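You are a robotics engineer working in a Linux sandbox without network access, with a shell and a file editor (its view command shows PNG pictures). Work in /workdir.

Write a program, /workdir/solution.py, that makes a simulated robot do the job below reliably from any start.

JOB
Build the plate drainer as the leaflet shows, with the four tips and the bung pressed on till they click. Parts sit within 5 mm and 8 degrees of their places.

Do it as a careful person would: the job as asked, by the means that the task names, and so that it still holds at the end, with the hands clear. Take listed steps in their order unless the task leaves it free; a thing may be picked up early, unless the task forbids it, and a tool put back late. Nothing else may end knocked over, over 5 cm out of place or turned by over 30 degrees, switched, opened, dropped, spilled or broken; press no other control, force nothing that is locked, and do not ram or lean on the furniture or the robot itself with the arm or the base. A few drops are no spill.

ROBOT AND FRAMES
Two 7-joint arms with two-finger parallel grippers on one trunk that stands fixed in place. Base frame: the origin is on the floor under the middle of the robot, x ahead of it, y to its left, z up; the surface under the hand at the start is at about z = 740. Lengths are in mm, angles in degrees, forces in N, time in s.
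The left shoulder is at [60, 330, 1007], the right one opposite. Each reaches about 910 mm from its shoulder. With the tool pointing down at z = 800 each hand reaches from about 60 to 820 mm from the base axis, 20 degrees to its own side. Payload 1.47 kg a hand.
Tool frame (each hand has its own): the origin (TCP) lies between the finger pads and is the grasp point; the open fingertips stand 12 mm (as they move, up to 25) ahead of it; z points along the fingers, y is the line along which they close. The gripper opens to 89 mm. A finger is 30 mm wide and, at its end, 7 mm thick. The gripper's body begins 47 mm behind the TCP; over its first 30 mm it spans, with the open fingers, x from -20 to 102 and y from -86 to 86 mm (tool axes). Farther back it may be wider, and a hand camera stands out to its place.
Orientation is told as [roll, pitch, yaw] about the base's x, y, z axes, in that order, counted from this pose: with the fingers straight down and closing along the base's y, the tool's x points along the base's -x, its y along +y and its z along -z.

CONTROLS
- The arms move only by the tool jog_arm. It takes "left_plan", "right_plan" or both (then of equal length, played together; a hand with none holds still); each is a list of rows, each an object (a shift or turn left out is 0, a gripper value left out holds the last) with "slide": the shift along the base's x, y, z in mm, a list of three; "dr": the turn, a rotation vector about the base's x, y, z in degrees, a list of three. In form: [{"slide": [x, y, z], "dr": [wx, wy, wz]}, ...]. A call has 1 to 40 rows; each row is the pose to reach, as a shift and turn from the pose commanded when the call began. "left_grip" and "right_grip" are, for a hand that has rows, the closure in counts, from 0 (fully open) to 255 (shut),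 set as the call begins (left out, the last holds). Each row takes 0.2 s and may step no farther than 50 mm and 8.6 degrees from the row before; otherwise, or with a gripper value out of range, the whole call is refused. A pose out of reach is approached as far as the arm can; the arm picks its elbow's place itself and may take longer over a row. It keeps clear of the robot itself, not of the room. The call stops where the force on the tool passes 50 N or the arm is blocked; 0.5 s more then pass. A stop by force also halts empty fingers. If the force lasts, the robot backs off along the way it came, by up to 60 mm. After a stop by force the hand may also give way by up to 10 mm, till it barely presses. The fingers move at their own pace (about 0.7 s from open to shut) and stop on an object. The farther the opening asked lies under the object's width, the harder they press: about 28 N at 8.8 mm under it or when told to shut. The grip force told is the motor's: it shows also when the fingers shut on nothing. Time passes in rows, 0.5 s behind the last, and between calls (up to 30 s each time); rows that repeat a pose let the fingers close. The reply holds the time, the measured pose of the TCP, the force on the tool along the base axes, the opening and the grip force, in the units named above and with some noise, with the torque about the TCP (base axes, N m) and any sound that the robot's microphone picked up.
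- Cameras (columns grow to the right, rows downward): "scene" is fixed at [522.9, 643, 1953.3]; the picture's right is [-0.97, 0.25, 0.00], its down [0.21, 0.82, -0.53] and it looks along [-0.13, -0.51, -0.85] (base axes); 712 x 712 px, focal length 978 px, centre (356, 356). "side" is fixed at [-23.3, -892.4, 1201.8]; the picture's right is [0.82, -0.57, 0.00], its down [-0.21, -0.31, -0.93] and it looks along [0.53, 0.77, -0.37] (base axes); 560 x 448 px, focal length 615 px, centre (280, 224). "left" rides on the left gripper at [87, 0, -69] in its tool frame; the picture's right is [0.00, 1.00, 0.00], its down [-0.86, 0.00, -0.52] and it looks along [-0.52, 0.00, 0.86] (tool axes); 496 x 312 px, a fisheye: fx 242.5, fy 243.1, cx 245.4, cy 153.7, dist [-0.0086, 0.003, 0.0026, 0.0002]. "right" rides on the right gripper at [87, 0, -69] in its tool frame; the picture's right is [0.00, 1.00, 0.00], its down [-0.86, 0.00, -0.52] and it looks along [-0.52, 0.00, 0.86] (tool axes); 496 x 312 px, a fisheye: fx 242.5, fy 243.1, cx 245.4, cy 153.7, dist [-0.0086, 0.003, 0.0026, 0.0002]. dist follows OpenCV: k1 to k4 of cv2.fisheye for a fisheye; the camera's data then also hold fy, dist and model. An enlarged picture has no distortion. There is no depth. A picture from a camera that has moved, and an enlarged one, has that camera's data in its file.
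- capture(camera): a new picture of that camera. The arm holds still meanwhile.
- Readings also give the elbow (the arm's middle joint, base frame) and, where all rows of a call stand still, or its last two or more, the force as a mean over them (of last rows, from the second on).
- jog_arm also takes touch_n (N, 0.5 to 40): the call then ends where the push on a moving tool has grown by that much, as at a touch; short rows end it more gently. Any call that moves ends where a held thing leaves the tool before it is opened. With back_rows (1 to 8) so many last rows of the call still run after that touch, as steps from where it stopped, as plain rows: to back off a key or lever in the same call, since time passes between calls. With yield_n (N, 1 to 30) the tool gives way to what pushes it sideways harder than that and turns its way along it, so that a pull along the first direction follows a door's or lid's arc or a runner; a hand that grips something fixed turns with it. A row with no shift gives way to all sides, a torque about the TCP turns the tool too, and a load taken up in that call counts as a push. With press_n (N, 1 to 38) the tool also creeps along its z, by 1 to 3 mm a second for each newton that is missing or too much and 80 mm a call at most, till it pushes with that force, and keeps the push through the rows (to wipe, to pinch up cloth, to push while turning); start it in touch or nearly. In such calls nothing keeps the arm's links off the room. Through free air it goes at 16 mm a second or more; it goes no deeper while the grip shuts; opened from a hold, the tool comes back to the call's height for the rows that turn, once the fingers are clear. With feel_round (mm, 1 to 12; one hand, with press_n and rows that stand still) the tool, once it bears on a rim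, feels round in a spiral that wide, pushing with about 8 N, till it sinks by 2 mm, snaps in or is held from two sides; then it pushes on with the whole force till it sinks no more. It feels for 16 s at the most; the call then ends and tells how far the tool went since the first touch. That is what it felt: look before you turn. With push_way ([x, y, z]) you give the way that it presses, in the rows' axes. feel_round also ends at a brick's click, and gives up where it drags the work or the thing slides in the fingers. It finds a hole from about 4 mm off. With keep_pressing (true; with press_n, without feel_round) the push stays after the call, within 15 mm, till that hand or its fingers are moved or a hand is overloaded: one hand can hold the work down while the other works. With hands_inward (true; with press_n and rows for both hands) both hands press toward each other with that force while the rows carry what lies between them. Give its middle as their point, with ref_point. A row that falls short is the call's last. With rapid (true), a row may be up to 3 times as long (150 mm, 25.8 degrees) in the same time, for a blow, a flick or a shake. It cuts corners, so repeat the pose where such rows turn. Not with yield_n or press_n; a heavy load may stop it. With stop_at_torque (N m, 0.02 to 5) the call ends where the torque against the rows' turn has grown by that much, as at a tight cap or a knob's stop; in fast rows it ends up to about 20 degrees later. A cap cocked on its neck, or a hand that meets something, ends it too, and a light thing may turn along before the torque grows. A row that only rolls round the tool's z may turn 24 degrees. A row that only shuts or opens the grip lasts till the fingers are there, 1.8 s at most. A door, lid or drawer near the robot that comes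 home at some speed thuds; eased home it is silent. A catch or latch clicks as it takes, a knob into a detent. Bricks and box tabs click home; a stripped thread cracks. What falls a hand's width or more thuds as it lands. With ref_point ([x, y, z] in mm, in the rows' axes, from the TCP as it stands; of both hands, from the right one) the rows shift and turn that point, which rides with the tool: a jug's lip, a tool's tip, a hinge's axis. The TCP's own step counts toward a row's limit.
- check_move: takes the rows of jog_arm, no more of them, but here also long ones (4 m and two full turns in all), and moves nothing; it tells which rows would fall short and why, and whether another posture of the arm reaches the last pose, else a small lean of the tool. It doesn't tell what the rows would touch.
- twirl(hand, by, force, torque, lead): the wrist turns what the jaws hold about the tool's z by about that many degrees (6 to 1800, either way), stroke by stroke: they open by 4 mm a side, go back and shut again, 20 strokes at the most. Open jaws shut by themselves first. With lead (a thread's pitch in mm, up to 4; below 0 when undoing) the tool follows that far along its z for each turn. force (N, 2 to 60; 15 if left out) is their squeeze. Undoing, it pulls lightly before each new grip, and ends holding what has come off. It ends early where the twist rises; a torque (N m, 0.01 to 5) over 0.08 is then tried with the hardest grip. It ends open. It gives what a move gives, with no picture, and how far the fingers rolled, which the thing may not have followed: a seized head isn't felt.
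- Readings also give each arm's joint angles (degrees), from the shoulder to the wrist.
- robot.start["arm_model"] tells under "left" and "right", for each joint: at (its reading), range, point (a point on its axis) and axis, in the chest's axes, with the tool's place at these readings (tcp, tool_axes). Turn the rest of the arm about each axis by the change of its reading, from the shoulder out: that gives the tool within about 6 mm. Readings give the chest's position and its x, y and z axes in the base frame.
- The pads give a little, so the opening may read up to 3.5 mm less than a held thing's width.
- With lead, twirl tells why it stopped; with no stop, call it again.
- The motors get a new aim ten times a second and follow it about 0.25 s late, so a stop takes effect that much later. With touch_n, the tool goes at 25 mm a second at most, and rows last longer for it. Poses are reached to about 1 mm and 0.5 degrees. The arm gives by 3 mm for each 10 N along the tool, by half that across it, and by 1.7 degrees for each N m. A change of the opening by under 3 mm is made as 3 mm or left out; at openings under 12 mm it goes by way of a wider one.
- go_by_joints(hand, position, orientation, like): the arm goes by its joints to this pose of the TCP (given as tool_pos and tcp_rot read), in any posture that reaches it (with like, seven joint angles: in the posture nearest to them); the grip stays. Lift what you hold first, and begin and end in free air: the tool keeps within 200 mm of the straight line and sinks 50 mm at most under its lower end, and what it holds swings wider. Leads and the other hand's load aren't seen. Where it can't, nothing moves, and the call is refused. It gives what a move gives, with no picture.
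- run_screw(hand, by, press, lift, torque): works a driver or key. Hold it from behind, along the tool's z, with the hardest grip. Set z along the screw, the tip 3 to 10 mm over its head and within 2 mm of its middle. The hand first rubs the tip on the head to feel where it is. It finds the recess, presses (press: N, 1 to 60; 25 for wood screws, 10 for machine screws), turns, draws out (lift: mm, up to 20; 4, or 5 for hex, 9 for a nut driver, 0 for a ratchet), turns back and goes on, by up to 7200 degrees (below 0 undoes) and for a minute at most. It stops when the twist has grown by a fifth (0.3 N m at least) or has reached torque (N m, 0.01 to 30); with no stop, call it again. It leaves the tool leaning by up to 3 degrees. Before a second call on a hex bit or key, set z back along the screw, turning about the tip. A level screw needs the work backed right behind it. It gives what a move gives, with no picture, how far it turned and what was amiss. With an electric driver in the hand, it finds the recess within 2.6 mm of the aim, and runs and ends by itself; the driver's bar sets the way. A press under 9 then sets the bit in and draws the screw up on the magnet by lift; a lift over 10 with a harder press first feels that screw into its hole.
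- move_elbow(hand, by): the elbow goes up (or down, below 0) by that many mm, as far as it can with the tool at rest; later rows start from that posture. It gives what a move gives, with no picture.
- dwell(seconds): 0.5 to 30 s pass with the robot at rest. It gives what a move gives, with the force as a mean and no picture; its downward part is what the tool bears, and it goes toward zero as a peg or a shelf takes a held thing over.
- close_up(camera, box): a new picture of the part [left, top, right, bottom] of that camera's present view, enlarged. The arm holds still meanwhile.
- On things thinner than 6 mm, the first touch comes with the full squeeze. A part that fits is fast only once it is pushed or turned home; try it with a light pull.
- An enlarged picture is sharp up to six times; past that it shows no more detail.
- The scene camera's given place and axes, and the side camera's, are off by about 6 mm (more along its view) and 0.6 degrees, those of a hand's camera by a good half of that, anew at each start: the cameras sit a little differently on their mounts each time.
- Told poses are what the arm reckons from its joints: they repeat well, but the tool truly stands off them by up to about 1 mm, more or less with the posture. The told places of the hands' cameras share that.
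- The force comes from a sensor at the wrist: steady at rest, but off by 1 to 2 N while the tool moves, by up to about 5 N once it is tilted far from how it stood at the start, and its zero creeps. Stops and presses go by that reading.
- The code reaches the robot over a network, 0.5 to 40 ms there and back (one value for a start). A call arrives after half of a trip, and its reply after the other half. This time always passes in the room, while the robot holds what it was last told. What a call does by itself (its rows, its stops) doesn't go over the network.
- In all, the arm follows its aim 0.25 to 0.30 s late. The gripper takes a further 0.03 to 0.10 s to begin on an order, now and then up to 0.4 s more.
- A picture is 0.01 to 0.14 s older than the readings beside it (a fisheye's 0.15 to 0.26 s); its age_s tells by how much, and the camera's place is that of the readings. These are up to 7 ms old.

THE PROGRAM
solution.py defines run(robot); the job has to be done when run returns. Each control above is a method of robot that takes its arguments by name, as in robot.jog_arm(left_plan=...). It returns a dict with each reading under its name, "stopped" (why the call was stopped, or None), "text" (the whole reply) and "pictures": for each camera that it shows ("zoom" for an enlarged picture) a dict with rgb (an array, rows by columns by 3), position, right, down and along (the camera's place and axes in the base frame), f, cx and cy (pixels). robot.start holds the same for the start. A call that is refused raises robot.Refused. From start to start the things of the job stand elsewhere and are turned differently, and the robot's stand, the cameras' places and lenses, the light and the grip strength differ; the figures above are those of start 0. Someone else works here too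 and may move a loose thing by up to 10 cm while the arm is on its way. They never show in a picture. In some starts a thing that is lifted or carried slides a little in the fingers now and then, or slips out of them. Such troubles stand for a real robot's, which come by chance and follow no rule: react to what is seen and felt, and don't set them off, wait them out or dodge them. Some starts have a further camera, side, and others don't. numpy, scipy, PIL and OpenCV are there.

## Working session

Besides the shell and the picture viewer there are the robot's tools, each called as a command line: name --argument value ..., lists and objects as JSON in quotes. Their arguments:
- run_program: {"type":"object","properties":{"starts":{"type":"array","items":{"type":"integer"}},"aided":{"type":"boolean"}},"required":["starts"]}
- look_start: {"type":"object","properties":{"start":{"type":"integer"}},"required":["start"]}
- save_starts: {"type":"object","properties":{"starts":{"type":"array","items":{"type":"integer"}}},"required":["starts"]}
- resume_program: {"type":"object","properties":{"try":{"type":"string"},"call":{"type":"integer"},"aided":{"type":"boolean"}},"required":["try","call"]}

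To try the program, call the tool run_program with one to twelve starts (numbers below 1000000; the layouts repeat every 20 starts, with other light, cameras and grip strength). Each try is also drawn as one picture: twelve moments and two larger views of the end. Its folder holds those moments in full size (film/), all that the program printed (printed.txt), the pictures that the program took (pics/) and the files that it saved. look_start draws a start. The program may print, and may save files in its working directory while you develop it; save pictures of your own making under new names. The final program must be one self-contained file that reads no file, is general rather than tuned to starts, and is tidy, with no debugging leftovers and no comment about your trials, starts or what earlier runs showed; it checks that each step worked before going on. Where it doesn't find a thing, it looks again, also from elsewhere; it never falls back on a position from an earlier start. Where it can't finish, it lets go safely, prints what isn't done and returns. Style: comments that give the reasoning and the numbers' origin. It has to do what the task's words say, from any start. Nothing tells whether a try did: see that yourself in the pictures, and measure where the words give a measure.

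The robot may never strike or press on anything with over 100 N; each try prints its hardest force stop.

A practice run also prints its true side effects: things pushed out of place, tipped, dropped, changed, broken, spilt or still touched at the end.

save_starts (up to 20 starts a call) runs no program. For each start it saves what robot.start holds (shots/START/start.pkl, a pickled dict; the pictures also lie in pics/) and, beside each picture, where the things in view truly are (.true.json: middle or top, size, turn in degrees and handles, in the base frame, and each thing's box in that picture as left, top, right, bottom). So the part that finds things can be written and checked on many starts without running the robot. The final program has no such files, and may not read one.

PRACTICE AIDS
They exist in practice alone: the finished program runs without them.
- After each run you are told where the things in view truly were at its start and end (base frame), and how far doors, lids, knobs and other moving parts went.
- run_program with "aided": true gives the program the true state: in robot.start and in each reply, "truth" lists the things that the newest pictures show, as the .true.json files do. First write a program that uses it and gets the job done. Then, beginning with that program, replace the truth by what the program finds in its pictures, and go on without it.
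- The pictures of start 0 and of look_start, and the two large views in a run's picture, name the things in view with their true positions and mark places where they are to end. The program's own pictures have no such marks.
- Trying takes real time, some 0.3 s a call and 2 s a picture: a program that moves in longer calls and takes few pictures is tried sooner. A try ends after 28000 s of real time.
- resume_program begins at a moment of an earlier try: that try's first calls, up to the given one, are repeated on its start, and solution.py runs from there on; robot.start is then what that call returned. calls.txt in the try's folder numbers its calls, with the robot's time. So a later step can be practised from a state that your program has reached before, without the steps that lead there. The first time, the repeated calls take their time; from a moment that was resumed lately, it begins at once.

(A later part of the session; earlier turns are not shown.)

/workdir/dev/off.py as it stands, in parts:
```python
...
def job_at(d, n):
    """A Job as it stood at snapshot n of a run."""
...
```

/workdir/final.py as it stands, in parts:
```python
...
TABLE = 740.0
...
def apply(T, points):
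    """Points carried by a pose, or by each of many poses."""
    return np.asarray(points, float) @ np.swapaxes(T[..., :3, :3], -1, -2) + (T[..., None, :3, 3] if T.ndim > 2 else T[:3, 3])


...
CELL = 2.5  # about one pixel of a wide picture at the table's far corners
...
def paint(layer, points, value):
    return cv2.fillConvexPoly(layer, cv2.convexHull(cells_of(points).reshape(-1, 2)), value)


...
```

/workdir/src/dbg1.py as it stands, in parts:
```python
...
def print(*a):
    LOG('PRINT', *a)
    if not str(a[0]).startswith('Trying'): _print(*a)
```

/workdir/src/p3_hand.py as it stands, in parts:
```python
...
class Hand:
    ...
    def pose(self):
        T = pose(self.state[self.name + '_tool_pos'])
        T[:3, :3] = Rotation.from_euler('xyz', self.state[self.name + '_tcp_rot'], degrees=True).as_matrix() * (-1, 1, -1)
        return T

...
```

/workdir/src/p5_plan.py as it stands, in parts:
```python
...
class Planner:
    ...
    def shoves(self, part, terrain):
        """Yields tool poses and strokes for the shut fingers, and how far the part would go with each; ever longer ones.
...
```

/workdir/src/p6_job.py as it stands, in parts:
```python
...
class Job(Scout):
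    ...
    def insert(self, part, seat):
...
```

```bash
cd /workdir && cat src/p6_job.py
```

```text
# ---------------------------------------------------------------- getting about and finding things

# Survey places (x, y to the hand's own side, lean): the first two see the whole table, the rest see behind things.
SURVEY = [(540, 330, 31), (390, 380, 10)]
SECOND_SURVEY = [(380, 170, 10), (600, 170, 20), (580, 490, 20)]


class Scout:
    """Moves the hands about the table and keeps the scene true to it."""

    def __init__(self, robot):
        state = dict(robot.start)
        self.hands = [Hand(robot, name, state) for name in ('left', 'right')]
        self.scene, self.base = Scene(), None
        self.planner = Planner(self.scene, self.hands)

    def above(self, hand, T):
        return cruising(T, np.vstack([bulk_of(hand, self.scene.held_by(hand)), (-16, 0, 26), (16, 0, 26)]))

    def rise(self, hand):
        T = self.above(hand, hand.aim)
        if T[2, 3] > hand.aim[2, 3] + 3:
            hand.travel(T, step=30)

    def park(self, hand):
        if hand.missed(hand.rest) > 20:
            self.rise(hand)
            if hand.can_follow(rows := self.way(hand, hand.rest)):
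                hand.travel(hand.rest, rows=rows)
        if hand.strained or hand.missed(hand.rest) > 20:
            hand.unwind()

    def refresh(self, hand):
        self.park(hand)
        hand.unwind()

    def other(self, hand):
        return self.hands[hand is self.hands[0]]

    def take_turn(self, hand):
        self.park(self.other(hand))

    def way(self, hand, goal):
        """Rows over everything to `goal`; nearer to the robot where the leaflet or the other hand is too close."""
        start, bulk = hand.aim, np.vstack([hand_bulk(89)[::7], bulk_of(hand, self.scene.held_by(hand))])
        tall = [(thing.kind.shape, thing.pose) for thing in self.scene.things if thing.kind is LEAFLET]
        tall.append((hand_shape(round(self.other(hand).opening)), self.other(hand).pose))

        def room(way):
            points = apply(np.array(hand.rows(way, 45)), bulk).reshape(-1, 3)
            return min(gap_to(shape, apply(inv(T), points)) for shape, T in tall)

        ways = [[goal]]
        for back in (0, 50, 100):
            x = min(start[0, 3], goal[0, 3]) - back
            ways.append([flat(x - T[0, 3], 0, 0) @ T for T in (start, goal)] + [goal])
        return hand.rows(ways[0] if room(ways[0]) == 14 else max(ways, key=room), 45)

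    def fly(self, hand, goal, opening=None):
        """An arm that falls short of a row strays from its way, so each way is checked first."""
        self.rise(hand)
        if not hand.can_follow(rows := self.way(hand, goal)):
            self.refresh(hand)
            if not hand.can_follow(rows := self.way(hand, goal)):
                raise Trouble(f'the {hand.name} hand cannot get there')
        hand.travel(goal, rows=rows, opening=opening)

    def survey(self, places):
        views = []
        for hand in self.hands:
            self.take_turn(hand)
            for x, y, lean in places:
                self.fly(hand, tool_pose((x, y * hand.side, 1030), 0, lean), opening=None if self.scene.held_by(hand) else 89)
                views.append(hand.look())
        return views

    def circle(self, target, count, points=None):
        """Pictures of a place from several sides, by the free hand that gets round it best."""
        tours = {hand: [self.planner.viewpoint(hand, target, 45 + 360 * k / count) for k in range(count)]
                 for hand in self.hands if self.scene.held_by(hand) is None}
        hand, views = min(tours, key=lambda hand: sum(cost for cost, _ in tours[hand]) + 2 * (abs(hand.pose[1, 3]) > 480)), []
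        stops = sorted([T for _, T in tours[hand] if T is not None], key=hand.roll)
        self.take_turn(hand)
        for T in stops[::-1 if hand.roll(hand.aim) > 0 else 1]:
            try:
                self.fly(hand, T, opening=89)
            except Trouble:
                continue  # the other sides will do
            views.append(hand.look(points))
        return views

    def find(self, kind, count, views, ignore=()):
        """Poses of up to `count` things of a kind. If the views do not show them all, more are added to them."""
        others = self.scene.others(*[t for t in self.scene.things if t in ignore or t.parent in ignore])
        for places in (SECOND_SURVEY, None):
            found = [fit.pose for merit, fit in search(kind.look, views, count, others)
                     if merit > kind.look.merit - (0 if places else 0.15)]
            if len(found) == count or not places:
                return found
            views += self.survey(places)

    def find_base(self, hand):
        """From above the table's middle, else from nearer and farther and to either side."""
        for x, y in ((470, 60), (400, -120), (580, 0), (470, 250)):
            self.fly(hand, hand.within_reach(tool_pose((x, y * hand.side, 1030), 0, 15)))
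            view = hand.look()
            for _, fit in search(BASE.look, [view], 1, []):
                fit = Fit(BASE.shape, fit.pose, [view], (4, 4, 4, 0.6, 0.6, 1))
                if fit.support > 0.6:
                    return flat(*fit.pose[:2, 3], TABLE, yaw_of(fit.pose)), view
        raise Trouble('the base was not found')

    def calibrate(self, hand):
        """Look at the base from three sides and at the fingers against its plain floor."""
        self.take_turn(hand)
        told = hand.mount
        for _ in range(4):
            hand.mount = told
            base, overview = self.find_base(hand)
            sides = [tool_pose(base[:3, 3] + (0, 0, 165), yaw_of(base) + turn) for turn in (0, 180, 90, 270)]
            lengthways = min(sides[:2], key=lambda T: abs(hand.roll(T))) @ pose((30, 0, 0))
            sights = []
            for T in sorted(sorted(sides, key=lambda T: abs(hand.roll(T)))[:3], key=hand.roll) + [lengthways]:
                self.fly(hand, hand.within_reach(T), opening=89)
                sights.append([hand.look()])
            if Fit(BASE.shape, base, sights[-1], (4, 4, 4, 0.6, 0.6, 1)).support < 0.6:
                continue
            hand.travel(raised(hand.aim, -65))
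            sights[-1], fingers = [hand.look()], []
            for opening in (89, 37):
                hand.grip(opening)
                edges = gripper_shape(hand.opening).edges[:, :3]
                parts = [edges] if opening < 50 else [edges[edges[:, 1] > 0], edges[edges[:, 1] < 0]]
                fingers.append([hand.look(apply(hand.pose, part)) for part in parts])
            base, _ = calibrate(hand, base, sights, [])
            base, agreed = calibrate(hand, base, sights, fingers)
            if agreed:
                floor = overview.project(apply(base, [(x, y, FLOOR) for x in range(-110, 50, 20) for y in range(-60, 30, 20)]))
                floor = floor[overview.inside(floor)].astype(int)
                hand.grey = np.median(overview.rgb[floor[:, 1], floor[:, 0]], axis=0) + 4
                return base, overview
        raise Trouble(f'the {hand.name} camera could not be calibrated on the base')

    def take_stock(self):
        views = [View(hand, hand.lens) for hand in self.hands]
        for hand in self.hands:
            self.refresh(hand)
        views += self.survey(SURVEY)
        for hand in self.hands[::-1]:
            base, overview = self.calibrate(hand)
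            views.append(overview)
        self.base = Thing(BASE, base)
        self.scene.things, self.scene.steps = [self.base], leaflet_steps(self.base)
        self.find_missing(views)
        for seats in self.scene.steps:  # fill each row from its far end, so that no part has to pass those that are in
            parts = self.scene.loose(seats[0].kind)
            if parts and seats[0].kind in (HOOP, PRONG, RAIL):
                source = apply(inv(base), parts[0].middle)
                seats.sort(key=lambda seat: -norm(seat.locals[0][:2, 3] - source[:2]))

    def find_missing(self, views):
        """Search for all of the kit that is not known yet: big things first, as they hide the small ones."""
        for kind, count, part, slots in KIT:
            missing = count - sum(thing.kind is kind for thing in self.scene.things)
            for T in self.find(kind, missing, views) if missing else ():
                thing = Thing(kind, T)
                self.scene.things += [thing] + [Thing(part, flat(x, y, STAND_FLOOR), thing) for x, y in slots]
        self.scene.map_table(views)

    def around(self, thing):
        """The (shape, pose) of all that may hide a thing."""
        others = self.scene.others(thing) + [(gripper_shape(hand.opening), hand.pose) for hand in self.hands]
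        return [(shape, T) for shape, T in others if norm(T[:3, 3] - thing.middle) < 330]

    def measure(self, thing, views, play, least, start=None):
        """Fit a thing where it should be, turning about its foot. True, and its pose is updated, if it is there."""
        T = thing.pose if start is None else start
        axes = None if thing.fallen else T
        fit = Fit(thing.kind.shape, T, views, np.array(play) * (1, 1, 1, 1, 1, thing.kind.turns == 2), axes, self.around(thing))
        there = fit.seen > 12 and fit.support > least
        if there:
            thing.put(fit.pose, thing.parent)
        return there

    def measure_on_table(self, thing, views, least=0.5):
        level = flat(*thing.pose[:2, 3], TABLE, yaw_of(thing.pose))
        return self.measure(thing, views, (2, 2, 0.6, 0.15, 0.15, 1), least, level)

    def find_again(self, thing):
        """The base or a stand is not where it was: search the table anew."""
        found = self.find(thing.kind, 1, self.survey(SURVEY), [thing])
        if not found:
            raise Hopeless(f'the {thing.kind.name} was not found again')
        thing.put(found[0], None)

    def locate(self, part):
        """Find a part that fell or was moved, however it lies: near where it was, then ever farther from there.

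        Wide pictures give guesses and enlarged ones test them. A part that is really there gets a
        support over 0.6 unless it is half hidden; holes, shadows and rims get 0.5 at most.
        """
        kind, best = part.kind, (0.0, None)
        places = sorted(itertools.product((300, 500, 700), range(-400, 401, 200)), key=lambda at: norm(at - part.middle[:2]))
        for place, sides in [(part.middle[:2], 4), (part.middle[:2], 5), *((place, 4) for place in places)]:
            for score, T in self.guesses(part, place, self.circle(np.r_[place, TABLE + 20], sides))[:3]:
                close = self.circle(apply(T, kind.shape.middle), 3, apply(T, kind.shape.edges[:, :3]))
                for shift in (2.5, 1.5):
                    fit = fit_fallen(kind, T, close, self.scene, shift, kind.twins)
                    T = fit.pose
                if self.scene.has_room_for(kind, T):
                    if fit.support > 0.6:
                        return self.note(part, T)
                    best = max(best, (fit.support + score / 2, T), key=lambda pair: pair[0])
            if best[0] > 0.72 and sides == 5:
                break
        if best[0] <= 0.72:
            raise Hopeless(f'the {kind.name} is nowhere to be seen')
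        return self.note(part, best[1])

    def guesses(self, part, place, views):
        """The (score, pose) at which the views may show a lost part, best first.

        It may well be where it was let go, or have dropped into a seat or back into its stand.
        """
        if len(views) < 2:
            return []
        kind = part.kind
        likely = [part.pose, part.origin] + [seat.pose for seat in self.scene.open_seats() if seat.kind is kind and all(seat.hosts)]
        guesses = Volume(views, place, kind, self.scene).guesses(6) + [(0.4, T) for T in likely if norm(T[:2, 3] - place) < 150]
        fits = [(score, fit_fallen(kind, T, views, self.scene, 2.5)) for score, T in guesses if score > 0.22]
        return [(score, fit.pose) for score, fit in sorted(fits, key=lambda pair: -pair[0] - pair[1].support)
                if score + fit.support > 0.75 and self.scene.has_room_for(kind, fit.pose)]

    def note(self, part, T):
        """Where a lost part was found: it may have dropped right into a seat, or stand as it did."""
        part.lost = False
        T = raised(T, min(self.scene.sunk(part.kind.shape, T), 3))  # its height is what looks from above tell worst
        for seat in self.scene.open_seats():
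            if seat.kind is part.kind and all(seat.hosts) and seat.holds(T):
                return seat.take(part)
        part.fallen = tilt_of(T) > 5 or abs(T[2, 3] - TABLE) > 2.5
        if part.kind.turns == 24 and tilt_of(T) % 175 > 5:  # any roll is as good: let a pinch's axis be level
            T = frame(T[:3, 3], unit(np.cross(Z, T[:3, 2])), T[:3, 2])
        part.put(T, None)


# ---------------------------------------------------------------- the job

# Offsets for new tries at a hole; the narrowest, a divider's slot, leaves 0.8 mm a side.
NUDGES = [(0, 0), (0, 0), (0, 0.8), (0, -0.8), (1, 0), (-1, 0), (1, 1), (-1, -1), (1, -1), (-1, 1)]


class Job(Scout):
    # ---- picking up and setting down

    def sight(self, hand, part):
        """Measure a part that is to be picked; it or its stand may have been moved."""
        stand = part.parent
        if stand is not None and not self.measure_on_table(stand, [hand.look()], 0.35):
            self.find_again(stand)
            raise Trouble(f'the {stand.kind.name} had been moved')
        views = [hand.look(part.points)]
        if part.fallen:
            there = self.measure(part, views, (0.6, 0.6, 0.6, 0.6, 0.6, 0.6), 0.3)
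        elif stand is None:
            there = self.measure_on_table(part, views, 0.4)
        else:
            there = self.measure(part, views, (0.6, 0.6, 0.3, 0.8, 0.8, 0.7), 0.4)
        if not there:
            part.lost = True
            raise Trouble(f'the {part.kind.name} is not where it was')

    def grab(self, hand, part, grasp):
        """Shut the fingers on a part. They draw it into their middle plane; along them it stays where it was seen."""
        x, _, z, _, pitch, _ = twist(inv(hand.pose) @ part.pose @ grasp.tool)
        hand.grip(0)
        if not max(grasp.width - 3.5, 1.5) < hand.opening < grasp.width + 2.5:
            hand.grip(grasp.opening)
            raise Trouble(f'the fingers did not shut on the {part.kind.name}')
        if part.grasp is None:
            part.origin = part.pose
        part.local, part.parent = pose((x, 0, z), (0, pitch, 0)) @ inv(grasp.tool), hand
        part.grasp, part.tries = grasp, 0

    def check_hold(self, part):
        if part.parent.opening < part.grasp.width / 2:
            raise Trouble(f'the {part.kind.name} slipped out')

    def fit_held(self, part, views, play):
        """The play counts in the tool's axes, from between the pads."""
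        return Fit(part.kind.shape, part.pose, views, play, part.parent.pose @ pose((0, 0, 17)), self.around(part))

    def confirm(self, part, fit, least):
< truncated lines 296-346 >
...e[2] > 1.8:
            hand.move(start, step=4)
            self.let_go(part, 0)
            raise Trouble(f'the {part.kind.name} is caught')

    def shove(self, plan):
        hand, part = plan.hand, plan.part
        start = part.pose @ plan.grasp.tool
        self.take_turn(hand)
        self.planner.failed.append((hand, start))
        self.fly(hand, self.above(hand, start), opening=0)
        part.lost = True
        if not hand.move(raised(start, 10), step=12, touch_n=4):
            if hand.move(raised(start, -1.5), step=3, touch_n=3):
                hand.play([raised(hand.aim, -1.2)] * 2)  # on top of the part: this presses with 4 N
            hand.move(pose(plan.stroke) @ hand.aim, step=5, touch_n=5)
            part.put(plan.via, None)
        hand.travel(raised(hand.aim, 15), step=4)
        self.rise(hand)

    def carry(self, part, goal):
        hand = part.parent
        rows = low_way(self.scene, hand, part, goal)
        if not hand.can_follow(rows):
            self.fly(hand, self.above(hand, goal))
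            rows = hand.rows([goal], 18)
        hand.travel(goal, rows=rows)
        self.check_hold(part)

    def hand_over(self, plan):
        giver, taker, part = plan.hand, plan.taker, plan.part
        self.carry(part, plan.via @ plan.grasp.tool)

        def tool(back):
            return part.pose @ plan.second.tool @ pose((0, 0, -back))

        clear = -apply(inv(plan.second.tool), part.kind.shape.edges[:, :3])[:, 2].min() + 35
        self.fly(taker, tool(130), opening=plan.second.opening)
        try:
            for play in (2.0, 0.8):
                taker.travel(tool(clear + 10 * play), step=20)
                fit = self.fit_held(part, [hand.look(part.points) for hand in self.hands], play * np.array([1, 0.5, 1, 1.5, 2, 1.5]))
                self.confirm(part, fit, 0.3)
            taker.travel(tool(clear), step=10)
            if taker.move(tool(0), step=5, touch_n=4) and taker.missed(tool(0)) > 3:
                raise Trouble(f'the {taker.name} hand could not get round the {part.kind.name}')
            self.grab(taker, part, plan.second)
        except Trouble:
            taker.move(tool(130), step=20)
            raise
        giver.grip(plan.grasp.opening)
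        giver.travel(giver.aim @ pose((0, 0, -45)), giver.aim @ pose((0, 0, -120)), step=20)
        self.park(giver)

    def let_go(self, part, back):
        hand, grasp = part.parent, part.grasp
        hand.grip(grasp.opening)
        away = part.pose[:3, :3] @ grasp.back
        part.put(part.pose, None)
        part.grasp, part.lost = None, True
        hand.travel(pose(back * away) @ hand.aim, step=10)
        self.rise(hand)

    def set_down(self, part, where=None):
        hand = part.parent
        self.take_turn(hand)
        if where is None:
            held = replace(part.grasp, tool=inv(part.local))
            cost, where = self.planner.resting_place(hand, part, held, self.planner.free_spots(part))
            if cost == np.inf:
                raise Trouble(f'there is no room to set the {part.kind.name} down')
        T = where @ inv(part.local)
        self.carry(part, raised(T, 12))
        hand.move(raised(T, -4), step=3, touch_n=3)
        part.grasp = replace(part.grasp, back=where[2, :3])
        self.let_go(part, 30)

    # ---- putting in

    def measure_held(self, part, views, doubtful):
        """Between the pads a part can shift along the tool's x and z and swing about its y, which its
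        own hand's camera tells worst. Where it may have slid, the other hand takes a look from the side."""
        along, helper = 0.05 if part.kind is HOOP else 1, self.other(part.parent)
        firm, slid = (along, 0.5, along, 0.8, 0.8 * along, 0.1), (4, 0.5, 4, 0.8, 5, 0.1)
        fit = self.fit_held(part, views, firm)
        doubtful = doubtful or fit.support < 0.6 or self.fit_held(part, views, slid).support > fit.support + 0.2
        if doubtful and (side := self.planner.side_view(helper, part)) is not None:
            with contextlib.suppress(Trouble):
                self.fly(helper, side, opening=89)
                both = self.fit_held(part, [*views, helper.look(part.points)], slid)
                if abs(both.change).max() > 1.5:  # by less than that the two cameras may disagree
                    self.confirm(part, both, 0.5)
                    fit = self.fit_held(part, views, firm)
            self.park(helper)
        self.confirm(part, fit, 0.45)

    def measure_seat(self, hand, part, seat, doubtful):
        wide = hand.look()
        if not self.measure_on_table(self.base, [wide]):
            self.find_again(self.base)
            raise Trouble('the base had been moved')
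        mouth = apply(raised(seat.pose, seat.depth - 8), part.kind.shape.edges[:, :3] * (1.3, 1.3, 0))
        close = [hand.look(np.vstack([part.points, mouth]))]
        if close[0].focal[0] < 800 and part.kind is not HOOP:
            eye = wide.camera[:3, 3]
            close.append(hand.look(mouth[[norm(mouth - eye, axis=1).argmin()]]))
        for bearer, host in zip(seat.bearers, seat.hosts):
            if host is self.base:
                self.measure_on_table(host, [wide, *close])
            elif not self.measure(host, close, self.play_of(host), 0.35):
                self.doubt(bearer)
                raise Trouble(f'the {host.kind.name} is not in its place')
        self.measure_held(part, close, doubtful)
        if part.kind is HOOP:
            self.measure_leg(hand, part, seat)

    def measure_leg(self, hand, hoop, seat):
        """Hold the leg nearest to the camera half in front of its hole and see how much it covers."""
        eye = (hand.pose @ hand.mount)[:3, 3]
        side = np.sign(apply(inv(hoop.pose), eye)[0])
        rail, local = min(zip(seat.hosts, seat.locals), key=lambda pair: norm(pair[0].pose[:3, 3] - eye))
        for beyond in (0, 4, -4, 8, -8):
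            hole, eye = apply(rail.pose, (local[0, 3], 0, 21.3)), (hand.pose @ hand.mount)[:3, 3]
            edge = apply(hoop.pose, (side * (44.4 + beyond), 0, 0))
            goal = hole + (eye - edge) * 10 / (eye - edge)[2]
            hand.travel(flat(*goal - edge) @ hand.pose, step=8)
            view = hand.look([hole])
            self.measure(rail, [view], (0.4, 0.4, 0.1, 0.05, 0.05, 0.05), 0.35)
            shift = shift_over_hole(view, HOOP.shape, hoop.pose, apply(rail.pose, (local[0, 3], 0, 21.3)))
            if shift is not None:
                return hoop.put(flat(*0.95 * shift) @ hoop.pose, hand)

    @staticmethod
    def play_of(part):
        """Seated parts have half a millimetre of play; slender ones may lean in it by up to 3 degrees."""
        lean = 1.5 if part.kind in (PRONG, HOOP, TIP) else 0.3
        return 0.6, 0.6, 0.4, lean, lean, 0.6

    def lower(self, hand, T, depth, force):
        """From `depth` + 3 above `T` down to a touch; slowly where the part enters and where it lands."""
        heights = np.r_[np.arange(depth + 1.5, depth - 5, -1.5), np.arange(depth - 8, 4, -5), np.arange(3, -4.5, -1.5)]
        heights = np.minimum.accumulate(heights)
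        touched = hand.play([raised(T, h) for h in heights[heights < hand.aim[2, 3] - T[2, 3]]], touch_n=force)
        return touched, hand.pose[2, 3] - T[2, 3]

    def press(self, hand, part, force):
        """Returns whether the part clicked on and has not popped off again. Once it is half in, it is pressed on harder."""
        heard, height = '', hand.pose[2, 3]
        for more in (0, 3, 6, 9):
            hand.play([hand.aim] * 8, press_n=force + more, push_way=[0, 0, -1])
            heard += hand.state['text']
            if re.search(r'\b(snap|click)', heard) or height - hand.pose[2, 3] < 4:
                break
        for _ in range(6):  # the arm is a spring of 0.3 mm/N that stays wound up after a press
            if hand.force[2] > 2.5:
                hand.play([raised(hand.aim, 0.3 * hand.force[2])] * 3)
                heard += hand.state['text']
        self.check_hold(part)
        return re.findall(r'\b(snap|click|pop)', heard)[-1:] in (['snap'], ['click'])

    def push_home(self, hand, part, T, depth, left):
        """After a first touch short of the bottom, push on a little harder for as long as that gains anything."""
        for tries in range(5):
            before, (touched, left) = left, self.lower(hand, T, depth, 6)
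            self.check_hold(part)
            if not touched or left < 3 or (tries and before - left < 1):
                break
        return left

    def insert(self, part, seat):
        hand, kind = part.parent, part.kind
        turn = self.planner.best_turn(hand, part, seat.pose, replace(part.grasp, tool=inv(part.local)))[1]
        if turn is None:
            part.tries = 2
            raise Trouble(f'the {kind.name} cannot be brought to its place as it is held')

        def tool(height, nudge=(0, 0)):
            return raised(seat.pose, height) @ flat(*nudge, 0) @ turn @ inv(part.local)

        def hover():
            """The more the hand leans, the more steeply it looks down: draw back so that the part does not hide its seat."""
            T = tool(seat.depth + 16)
            return flat(*-20 * T[:2, 2], 0) @ T

        part.fallen, part.tries = False, part.tries + 1
        self.take_turn(hand)
        self.carry(part, hover())
        for attempt, nudge in enumerate(NUDGES):
            self.measure_seat(hand, part, seat, attempt % 3 == 2)
            hand.travel(tool(seat.depth + 8, nudge), step=8)
            hand.travel(tool(seat.depth + 3, nudge), step=5)
            unloaded = hand.force[2]
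            touched, left = self.lower(hand, tool(0, nudge), seat.depth, 3)
            self.check_hold(part)
            if kind.press:  # no harder than need be: on a rim, 20 N roll a tip round between the pads
                left = 0 if self.press(hand, part, kind.press + 2.5 * (attempt // 2)) else seat.depth
            elif touched and left > 3:
                left = self.push_home(hand, part, tool(0, nudge), seat.depth, left)
            if left < min(seat.depth / 2, 9):
                break
            self.lift_out(part, unloaded)
            hand.travel(max(hand.aim, tool(seat.depth + 10), key=lambda T: T[2, 3]), hover(), step=15)
            self.check_hold(part)
        else:
            self.doubt(*seat.bearers)
            raise Trouble(f'the {kind.name} does not go in')
        self.let_go(part, 30)
        # A part that has not gone right down stays lost till a look from all sides has settled it;
        # so does a prong that had fallen over, as it would go in upside down just as well.
        if left < 3 and not (kind is PRONG and tilt_of(part.origin) > 5):
            seat.take(part)
            part.lost = False
            if not self.measure(part, [hand.look(part.points)], self.play_of(part), 0.3):
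                self.doubt(seat)
            elif kind is HOOP:
                seat.take(part)  # it leans at the least touch

    def doubt(self, *seats):
        for seat in seats:
            if seat.part is not self.base:
                seat.part.put(seat.part.pose, None)
                seat.part.lost, seat.part = True, None

    # ---- step by step

    def held(self):
        """The part that is in a hand, if any. One that has slipped out is lost from now on."""
        for part in self.scene.things:
            if part.grasp and part.parent.opening < part.grasp.width / 2:
                part.put(part.pose, None)
                part.grasp, part.lost = None, True
        return next((part for part in self.scene.things if part.grasp), None)

    def advance(self, seat):
        """Do the next thing that brings a part nearer to this seat."""
        held, lost = self.held(), [thing for thing in self.scene.things if thing.lost]
        if held and (held.fallen or held.tries > 1 or held.kind is not seat.kind and not lost):
            self.set_down(held)
        elif lost:
            self.locate(lost[0])
        elif held:
            self.insert(held, seat)
        elif not self.scene.loose(seat.kind):
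            self.find_missing(self.survey(SURVEY))
            if not self.scene.loose(seat.kind):
                raise Trouble(f'a {seat.kind.name} was not found')
        else:
            plan = self.planner.plan(seat)
            if plan.stroke is not None:
                return self.shove(plan)
            self.pick(plan)
            if plan.taker:
                self.hand_over(plan)
            if plan.taker or plan.via is None:
                self.insert(plan.part, seat)
            else:
                self.set_down(plan.part, plan.via)

    def inspect(self):
        """Look round the whole drainer: a part that is no longer in its seat counts as lost."""
        views = self.circle(self.base.middle + (0, 0, 50), 4)
        if not self.measure_on_table(self.base, views, 0.35):
            return self.find_again(self.base)
        for seat in itertools.chain(*self.scene.steps):
            fit = Fit(seat.kind.shape, seat.part.pose, views, self.play_of(seat.part), seat.part.pose, self.around(seat.part))
            if fit.seen > 12 and fit.support < 0.25:
                self.doubt(seat)

    def fill_seats(self):
        """In the leaflet's order. A part that drops takes two or three steps more, so 25 are ample for one seat."""
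        steps = collections.Counter()
        while seats := self.scene.open_seats():
            steps[seats[0]] += 1
            try:
                self.advance(seats[0])
            except Trouble as trouble:
                steps[seats[0], str(trouble)] += 1
                if steps[seats[0], str(trouble)] > 6:
                    raise
                print(f'Trying again: {trouble}.')
            if steps[seats[0]] > 25:
                raise Hopeless(f'the {seats[0].kind.name} could not be put in')

    def build(self):
        self.fill_seats()
        self.inspect()
        self.fill_seats()

    def withdraw(self):
        """Set down what is still held, if need be right where it is, and take both hands away."""
        with contextlib.suppress(Trouble, Hopeless):
            if part := self.held():
                self.set_down(part)
        with contextlib.suppress(Trouble, Hopeless):
            if part := self.held():
                part.parent.move(raised(part.parent.aim, TABLE - 5 - part.points[:, 2].min()), step=10, touch_n=3)
                self.let_go(part, 30)
        for hand in self.hands:
            with contextlib.suppress(Trouble, Hopeless):
                self.park(hand)


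def run(robot):
    job = Job(robot)
    try:
        job.take_stock()
        job.build()
        print('The plate drainer is built.')
    except (Trouble, Hopeless) as reason:
        missing = collections.Counter(seat.kind.name for seat in job.scene.open_seats())
        print(f'Stopped: {reason}. Not put in:', ', '.join(f'{n} x {name}' for name, n in missing.items()) or 'any part')
    finally:
        job.withdraw()
```

```bash
cd /workdir && sed -n 294,350p src/p6_job.py; cat src/p4_scene.py
```

```text
    def confirm(self, part, fit, least):
        self.check_hold(part)
        if fit.support < least:
            raise Trouble(f'the {part.kind.name} is not in the fingers as it was')
        part.put(fit.pose, part.parent)

    def pick(self, plan):
        hand, part, grasp = plan.hand, plan.part, plan.grasp
        self.take_turn(hand)
        self.planner.failed.append((hand, part.pose @ grasp.tool))
        tips = apply(grasp.tool, (0, 0, fingertip(grasp.opening)))
        clear = ((part.kind.shape.edges[:, :3] - tips) @ grasp.back).max() + 10  # the fingers are off the part from here

        def tool(back):
            return part.pose @ grasp.backed(back)

        start = max(self.above(hand, tool(clear)), tool(clear), key=lambda T: T[2, 3])
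        stops = [start, tool(0)] + ([] if plan.via is None else [plan.via @ grasp.tool])
        if hand.strained or not hand.can_follow(hand.rows(stops, 45)):
            self.refresh(hand)
            if not hand.can_follow(hand.rows(stops, 45)):
                raise Trouble(f'the {hand.name} arm cannot take the {part.kind.name} in that way')
        self.fly(hand, start, opening=grasp.opening)
        self.sight(hand, part)
        gently = {'touch_n': 6} if part.fallen else {}  # it may lie where the hand only just fits
        if hand.pose[2, 3] > tool(clear)[2, 3] + 44:
            hand.travel(raised(tool(clear), 20), step=30, **gently)
            self.sight(hand, part)
        hand.travel(tool(clear), step=12, **gently)
        unloaded = hand.force[2]
        deeper = 1.5 * part.fallen  # what lies flat is pinched with the fingertips on the table
        touched = hand.move(tool(3), tool(-deeper), step=5, touch_n=3 if part.fallen else 4)
        try:
            if touched and hand.missed(tool(0)) > 4:
                raise Trouble(f'the fingers met something on their way to the {part.kind.name}')
            if touched:  # the fingertips swing forward as they shut
                hand.play([hand.aim @ pose((0, 0, min(fingertip(grasp.opening) - fingertip(grasp.width), 0) - 0.2))] * 2)
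            self.grab(hand, part, grasp)
            if part.fallen:
                self.lift_out(part, unloaded)
        except Trouble:
            hand.move(tool(clear), step=10)
            part.lost = part.parent is None
            raise
        self.planner.failed.pop()

    def lift_out(self, part, unloaded):
        """Lift a part a little. None weighs 1 N: if the hand then bears more, something else has come along."""
        hand, start = part.parent, part.parent.aim
        hand.move(raised(start, 12), step=4)
        self.check_hold(part)
        if unloaded - hand.force[2] > 1.8:
            hand.move(start, step=4)
            self.let_go(part, 0)
            raise Trouble(f'the {part.kind.name} is caught')



# ---------------------------------------------------------------- what is on the table

CRUISE = TABLE + 143  # an empty hand travels above the tallest part, a prong with its tip (130 mm)


class Thing:
    """Something on the table. It goes along with its parent: a stand, the part it sits in, or a hand."""

    def __init__(self, kind, local, parent=None):
        self.kind, self.local, self.parent = kind, local, parent
        self.lost = False  # it is only somewhere near its pose
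        self.fallen = False  # it lies or leans in some way of its own
        self.grasp = None  # while it is held
        self.tries = 0  # to put it in, since it was grasped
        self.origin = self.pose  # where it was last picked up

    @property
    def pose(self):
        return self.local if self.parent is None else self.parent.pose @ self.local

    def put(self, T, parent):
        self.local, self.parent = T if parent is None else inv(parent.pose) @ T, parent

    @property
    def points(self):
        return apply(self.pose, self.kind.shape.edges[:, :3])

    @property
    def middle(self):
        return apply(self.pose, self.kind.shape.middle)


@dataclass(eq=False)
class Seat:
    """Where a part belongs: `locals` on the parts of the seats in `bearers`, `depth` below where it first meets them."""
    kind: Kind
    bearers: list
    locals: list
    depth: float
    part: Thing = None

    @property
    def hosts(self):
        return [seat.part for seat in self.bearers]

    @property
    def pose(self):
        """Upright, even where the host leans: what counts is where the part goes in."""
        entries = [host.pose @ raised(local, self.depth) for host, local in zip(self.hosts, self.locals)]
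        return raised(flat(*np.mean([T[:3, 3] for T in entries], axis=0), yaw_of(entries[0])), -self.depth)

    def take(self, part):
        self.part, part.parent, part.local, part.fallen = part, self.hosts[0], self.locals[0], False

    def holds(self, T):
        """Whether a part at `T` is in this seat: its foot within 3 mm, and leaning by no more than its play allows."""
        off = inv(self.pose) @ T @ self.kind.symmetries
        return ((norm(off[:, :3, 3], axis=1) < 3) & (tilt_of(off) < 5) & (abs(yaw_of(off)) < 8)).any()


def leaflet_steps(base):
    """The seats of the leaflet's steps 2 to 8; the base of step 1 stays where it lies."""
    def in_base(kind, places, z, depth, yaw=0):
        return [Seat(kind, [Seat(BASE, [], [], 0, base)], [flat(x, y, z, yaw)], depth) for x, y in places]

    rails, prongs, holder = in_base(RAIL, RAIL_SEATS, FLOOR, 16), in_base(PRONG, SOCKETS, FLOOR, 22), in_base(HOLDER, [POCKET], FLOOR, 12, 90)
    return [rails,
            [Seat(HOOP, list(rails), [flat(x, -42, 0, 90), flat(x, 42, 0, 90)], 22) for x in RAIL_HOLES],
            in_base(BUNG, [DRAIN], 8.5, 9.5),
            prongs,
            [Seat(TIP, [prong], [flat(0, 0, 104)], 10) for prong in prongs],
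            holder,
            [Seat(DIVIDER, holder, [flat(x, 0, 4.5, 90)], 82.5) for x in (-15, 15)]]


class Scene:
    def __init__(self):
        self.things, self.steps = [], []
        self.clutter = np.zeros(GRID.shape[:2], np.uint8)  # where something else lies
        self.safe = np.zeros(GRID.shape[:2], np.uint8)  # where there surely is table

    def known(self, *but):
        return [thing for thing in self.things if thing not in but and not thing.lost]

    def others(self, *but):
        return [(thing.kind.shape, thing.pose) for thing in self.known(*but)]

    def held_by(self, hand):
        return next((thing for thing in self.things if thing.parent is hand), None)

    def loose(self, kind):
        fitted = [seat.part for seats in self.steps for seat in seats]
        return [thing for thing in self.things if thing.kind is kind and thing not in fitted]

    def open_seats(self):
        return [seat for seat in itertools.chain(*self.steps) if seat.part is None]

    def has_room_for(self, kind, T):
        """False where what was seen at `T` is just another part of the kind, which is known to be there."""
        return all(norm(thing.middle - apply(T, kind.shape.middle)) > 9 for thing in self.known() if thing.kind is kind)

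    def sunk(self, shape, T):
        """How deep a shape at `T` would be in the table or in the base's floor."""
        points = shape.underside(T)
        floor = TABLE + FLOOR * (abs(apply(inv(self.things[0].pose), points)[:, :2]) < BASE.shape.bounds[1, :2]).all(1)
        return max((floor - points[:, 2]).max(), 0)

    def map_table(self, views):
        """The table reaches at least as far as the things that stand on it. What is neither table nor kit is clutter."""
        paint(self.safe, np.vstack([thing.points for thing in self.things]), 1)
        table = overhead(views, Look(None, 0, 'grey', 0, 0), self.others())[..., 3]
        covered = np.zeros_like(self.safe)
        for thing in self.things:
            paint(covered, thing.points, 1)
        foreign = np.uint8(table < 0.35) * (1 - widened(covered, 20))
        regions = cv2.connectedComponents(1 - cv2.morphologyEx(foreign, cv2.MORPH_OPEN, np.ones((2, 2))), connectivity=4)[1]
        self.clutter = np.uint8(regions != read(regions, self.things[0].middle))

    def terrain(self, *but, clutter=45):
        """The height of everything; clutter is taken for 45 mm, more than the caps and rings next door have."""
        heights = np.float32(TABLE + clutter * self.clutter)
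        boxes = np.vstack([apply(thing.pose, thing.kind.shape.boxes) for thing in self.known(*but)])
        for box in boxes[np.argsort(boxes[..., 2].max(1))]:
            paint(heights, box, float(box[:, 2].max()))
        return heights

    def risk(self, *but):
        """How bad it would be to drop a part there: by walls and tall things, among hoops, or off the table."""
        terrain, tangle = self.terrain(*but), np.zeros_like(self.safe)
        for thing in self.known(*but):
            if thing.kind in (HOOP, LEAFLET):
                paint(tangle, thing.points, 1)
        layers = [(4.0, tangle, 20), (2.0, terrain > TABLE + 70, 50), (0.7, terrain > TABLE + 12, 15),
                  (1.5, 1 - self.safe, 35), (2.0, 1 - self.safe, 5)]
        return cv2.blur(sum(weight * widened(np.uint8(layer), by) for weight, layer, by in layers), (9, 9))

    def crowding(self, T, opening, but=None):
        """A cost for each thing within 14 mm of the hand; infinite if one would touch it."""
        points = apply(T, hand_bulk(opening))
        if points[:, 2].min() < TABLE + 0.5:
            return np.inf
        cost = 6.0 * read(self.clutter, points[points[:, 2] < TABLE + 45]).any()
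        for thing in self.known(but):
            gap = gap_to(thing.kind.shape, apply(inv(thing.pose), points))
            if gap < 1.5:
                return np.inf
            cost += ((14 - gap) / 6) ** 2
        return cost


def gap_to(shape, points):
    """The distance from the points to a shape, if it is under 14 mm."""
    near = points[((points > shape.bounds[0] - 14) & (points < shape.bounds[1] + 14)).all(1)]
    return min(shape.distance(near), 14) if len(near) else 14


def lift_needed(terrain, points):
    """By how much a set of points (or each of many sets) must rise to be above the terrain."""
    return (read(terrain, points) - points[..., 2]).max(-1)


def bulk_of(hand, part):
    """Points on a hand and on what it holds, in the tool frame."""
    points = hand_bulk(round(hand.opening))[::7]
    return points if part is None else np.vstack([points, apply(part.local, part.kind.shape.edges[::3, :3])])


def low_way(scene, hand, part, goal):
    """Rows that carry a part to `goal` 15 mm above all that is on the way.

    Of many curves it takes the one that is short, low and clear of bad places, so that a part that
    slips out does not fall far and can be picked up again.
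    """
    ends, share = hand.numbers([goal]), np.linspace(0, 1, 41)[:, None]
    numbers = ends[0] + ramp(share, 0.15, 0.85) * (ends[1] - ends[0])
    bends = np.random.default_rng(0).normal(size=(2, 240, 1, 2)) * np.linspace(0, 220, 240)[:, None, None]
    poses = np.tile([hand.pose_of(row) for row in numbers], (240, 1, 1, 1))
    poses[..., :2, 3] = ends[0, :2] + share * (ends[1] - ends[0])[:2] + 3 * share * (1 - share) * ((1 - share) * bends[0] + share * bends[1])
    poses[..., 2, 3] += 15 + lift_needed(widened(scene.terrain(part), 12), apply(poses, bulk_of(hand, part)))
    poses[..., 2, 3] = maximum_filter1d(poses[..., 2, 3], 5)  # the arm cuts corners
    carried = apply(poses @ part.local, part.kind.shape.boxes[[0, -1]].reshape(-1, 3))
    weight = 1 + (carried[..., 2].min(-1) - TABLE) / 50 + read(scene.risk(part), carried.mean(-2)) + np.minimum(hand.effort(poses), 200) / 4
    best = poses[(weight[:, 1:] * norm(np.diff(poses[..., :3, 3], axis=1), axis=2)).sum(1).argmin()]
    numbers[:, :3] = best[:, :3, 3]
    numbers[:3, 2], numbers[-3:, 2] = np.maximum(numbers[:3, 2], ends[0, 2]), np.maximum(numbers[-3:, 2], ends[1, 2])
    return (hand.rows_along(np.array([ends[0], numbers[0]]), 12) + [hand.pose_of(numbers[0])] + hand.rows_along(numbers, 22)
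            + [hand.pose_of(numbers[-1])] + hand.rows_along(np.array([numbers[-1], ends[1]]), 18) + [goal])
```

```bash
cd /workdir && time python3 tmp/y3.py 2>&1 | tail -50
```

```text
023_start1 29 tip [434. 212. 748.] 91.40446382618943
   left at [-174.   -7.    8.] hd 140 lean 7 cost 13.4 SHOVE [-15.   2.   0.] -> [-13.  -2.   0.] 2.6s
   right at [-172.  -19.    7.] hd 140 lean 7 cost 14.1 SHOVE [15. -1. -0.] -> [13.  3.  0.] 2.8s
   right at [-175.   -6.    7.] hd -140 lean 7 cost 14.0 SHOVE [-15.  -1.   0.] -> [-13.  -4.   0.] 2.9s
   left at [-171.  -20.   11.] hd 90 lean 7 cost 12.5 SHOVE [15. -0. -0.] -> [13.  3.  0.] 4.6s
   left at [-174.   -7.    7.] hd -50 lean 15 cost 13.5 SHOVE [15. -3. -0.] -> [12.  2.  0.] 2.6s
   right at [-176.    6.    7.] hd -90 lean 25 cost 13.7 SHOVE [-15.   0.   0.] -> [-12.   0.   0.] 2.8s
   right at [-176.   -6.    7.] hd 30 lean 7 cost 14.1 SHOVE [-15.  -1.   0.] -> [-13.  -4.   0.] 2.8s
   left at [-172.  -19.    7.] hd -180 lean 7 cost 13.8 SHOVE [15. -0. -0.] -> [13.  3.  0.] 2.7s
   right at [-175.   -7.    7.] hd -170 lean 7 cost 13.9 SHOVE [-15.   0.   0.] -> [-13.  -3.   0.] 2.8s
   right at [-172.  -19.    7.] hd -170 lean 7 cost 17.6 SHOVE [15. -0. -0.] -> [13.  3.  0.] 2.7s
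  FAILED
023_start1 38 tip [490.   8. 756.] 1.4237664904834995
   left at [29. 53. 15.] hd 0 lean 0 cost 11.0 SHOVE [-15.   0.   0.] -> [-12.   0.   0.] 3.9s
   left at [29. 41. 15.] hd 91 lean 0 cost 21.2 SD 2.8s
   right at [-65. 151.   8.] hd 151 lean 12 cost 3.1 direct 0.4s
  done
023_start11 31 tip [ 378. -160.  755.] 89.78992290363584
   left at [-84.  85.  15.] hd 100 lean 25 cost 13.2 SHOVE [ 36. -17.   0.] -> [ 33. -16.   0.] 3.2s
   left at [-97.  50.  15.] hd 93 lean 5 cost 30.5 HO 1.8s
  done
023_start1 53 holder [ 438. -154.  790.] 52.910073519478736
   right at [193.   3.  49.] hd -2 lean 53 cost 5.6 direct 0.4s
  done
real	0m46.979s
user	0m42.191s
sys	0m4.166s
```

```bash
cd /workdir && cat > tmp/z1.py <<'E'
import sys; sys.path.insert(0,'dev')
from mock import *
j,S=job_at('runs/023_start1',29); parts=[t for t in j.scene.things if t.fallen]; part=parts[-1]
terrain=j.scene.terrain(part,clutter=0)
for tools,strokes,shifts in j.planner.shoves(part,terrain):
    loc=shifts@j.base.pose[:3,:3]
    print(len(tools), np.round(norm(strokes,axis=1).max()) if len(tools) else None, np.unique(np.round(loc[:,:2]/10),axis=0).tolist())
print(np.round(apply(inv(j.base.pose),part.middle)), np.round(j.base.pose[:3,:3].T@part.pose[:3,2],2))
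t=np.clip((terrain-TABLE)*3,0,255).astype(np.uint8); t=cv2.cvtColor(t,cv2.COLOR_GRAY2BGR)
m=np.zeros(terrain.shape,np.uint8); paint(m,part.points,1); t[m>0]=(0,0,255)
cv2.imwrite('tmp/a.png',cv2.resize(t,None,fx=2,fy=2,interpolation=cv2.INTER_NEAREST)); print(t.shape,CELL)
E
python3 tmp/z1.py
```

```text
14 15.0 [[0.0, -1.0], [1.0, -1.0]]
0 None []
0 None []
0 None []
0 None []
0 None []
[-174.   -7.    8.] [-0.52  0.85 -0.03]
(520, 336, 3) 2.5
```

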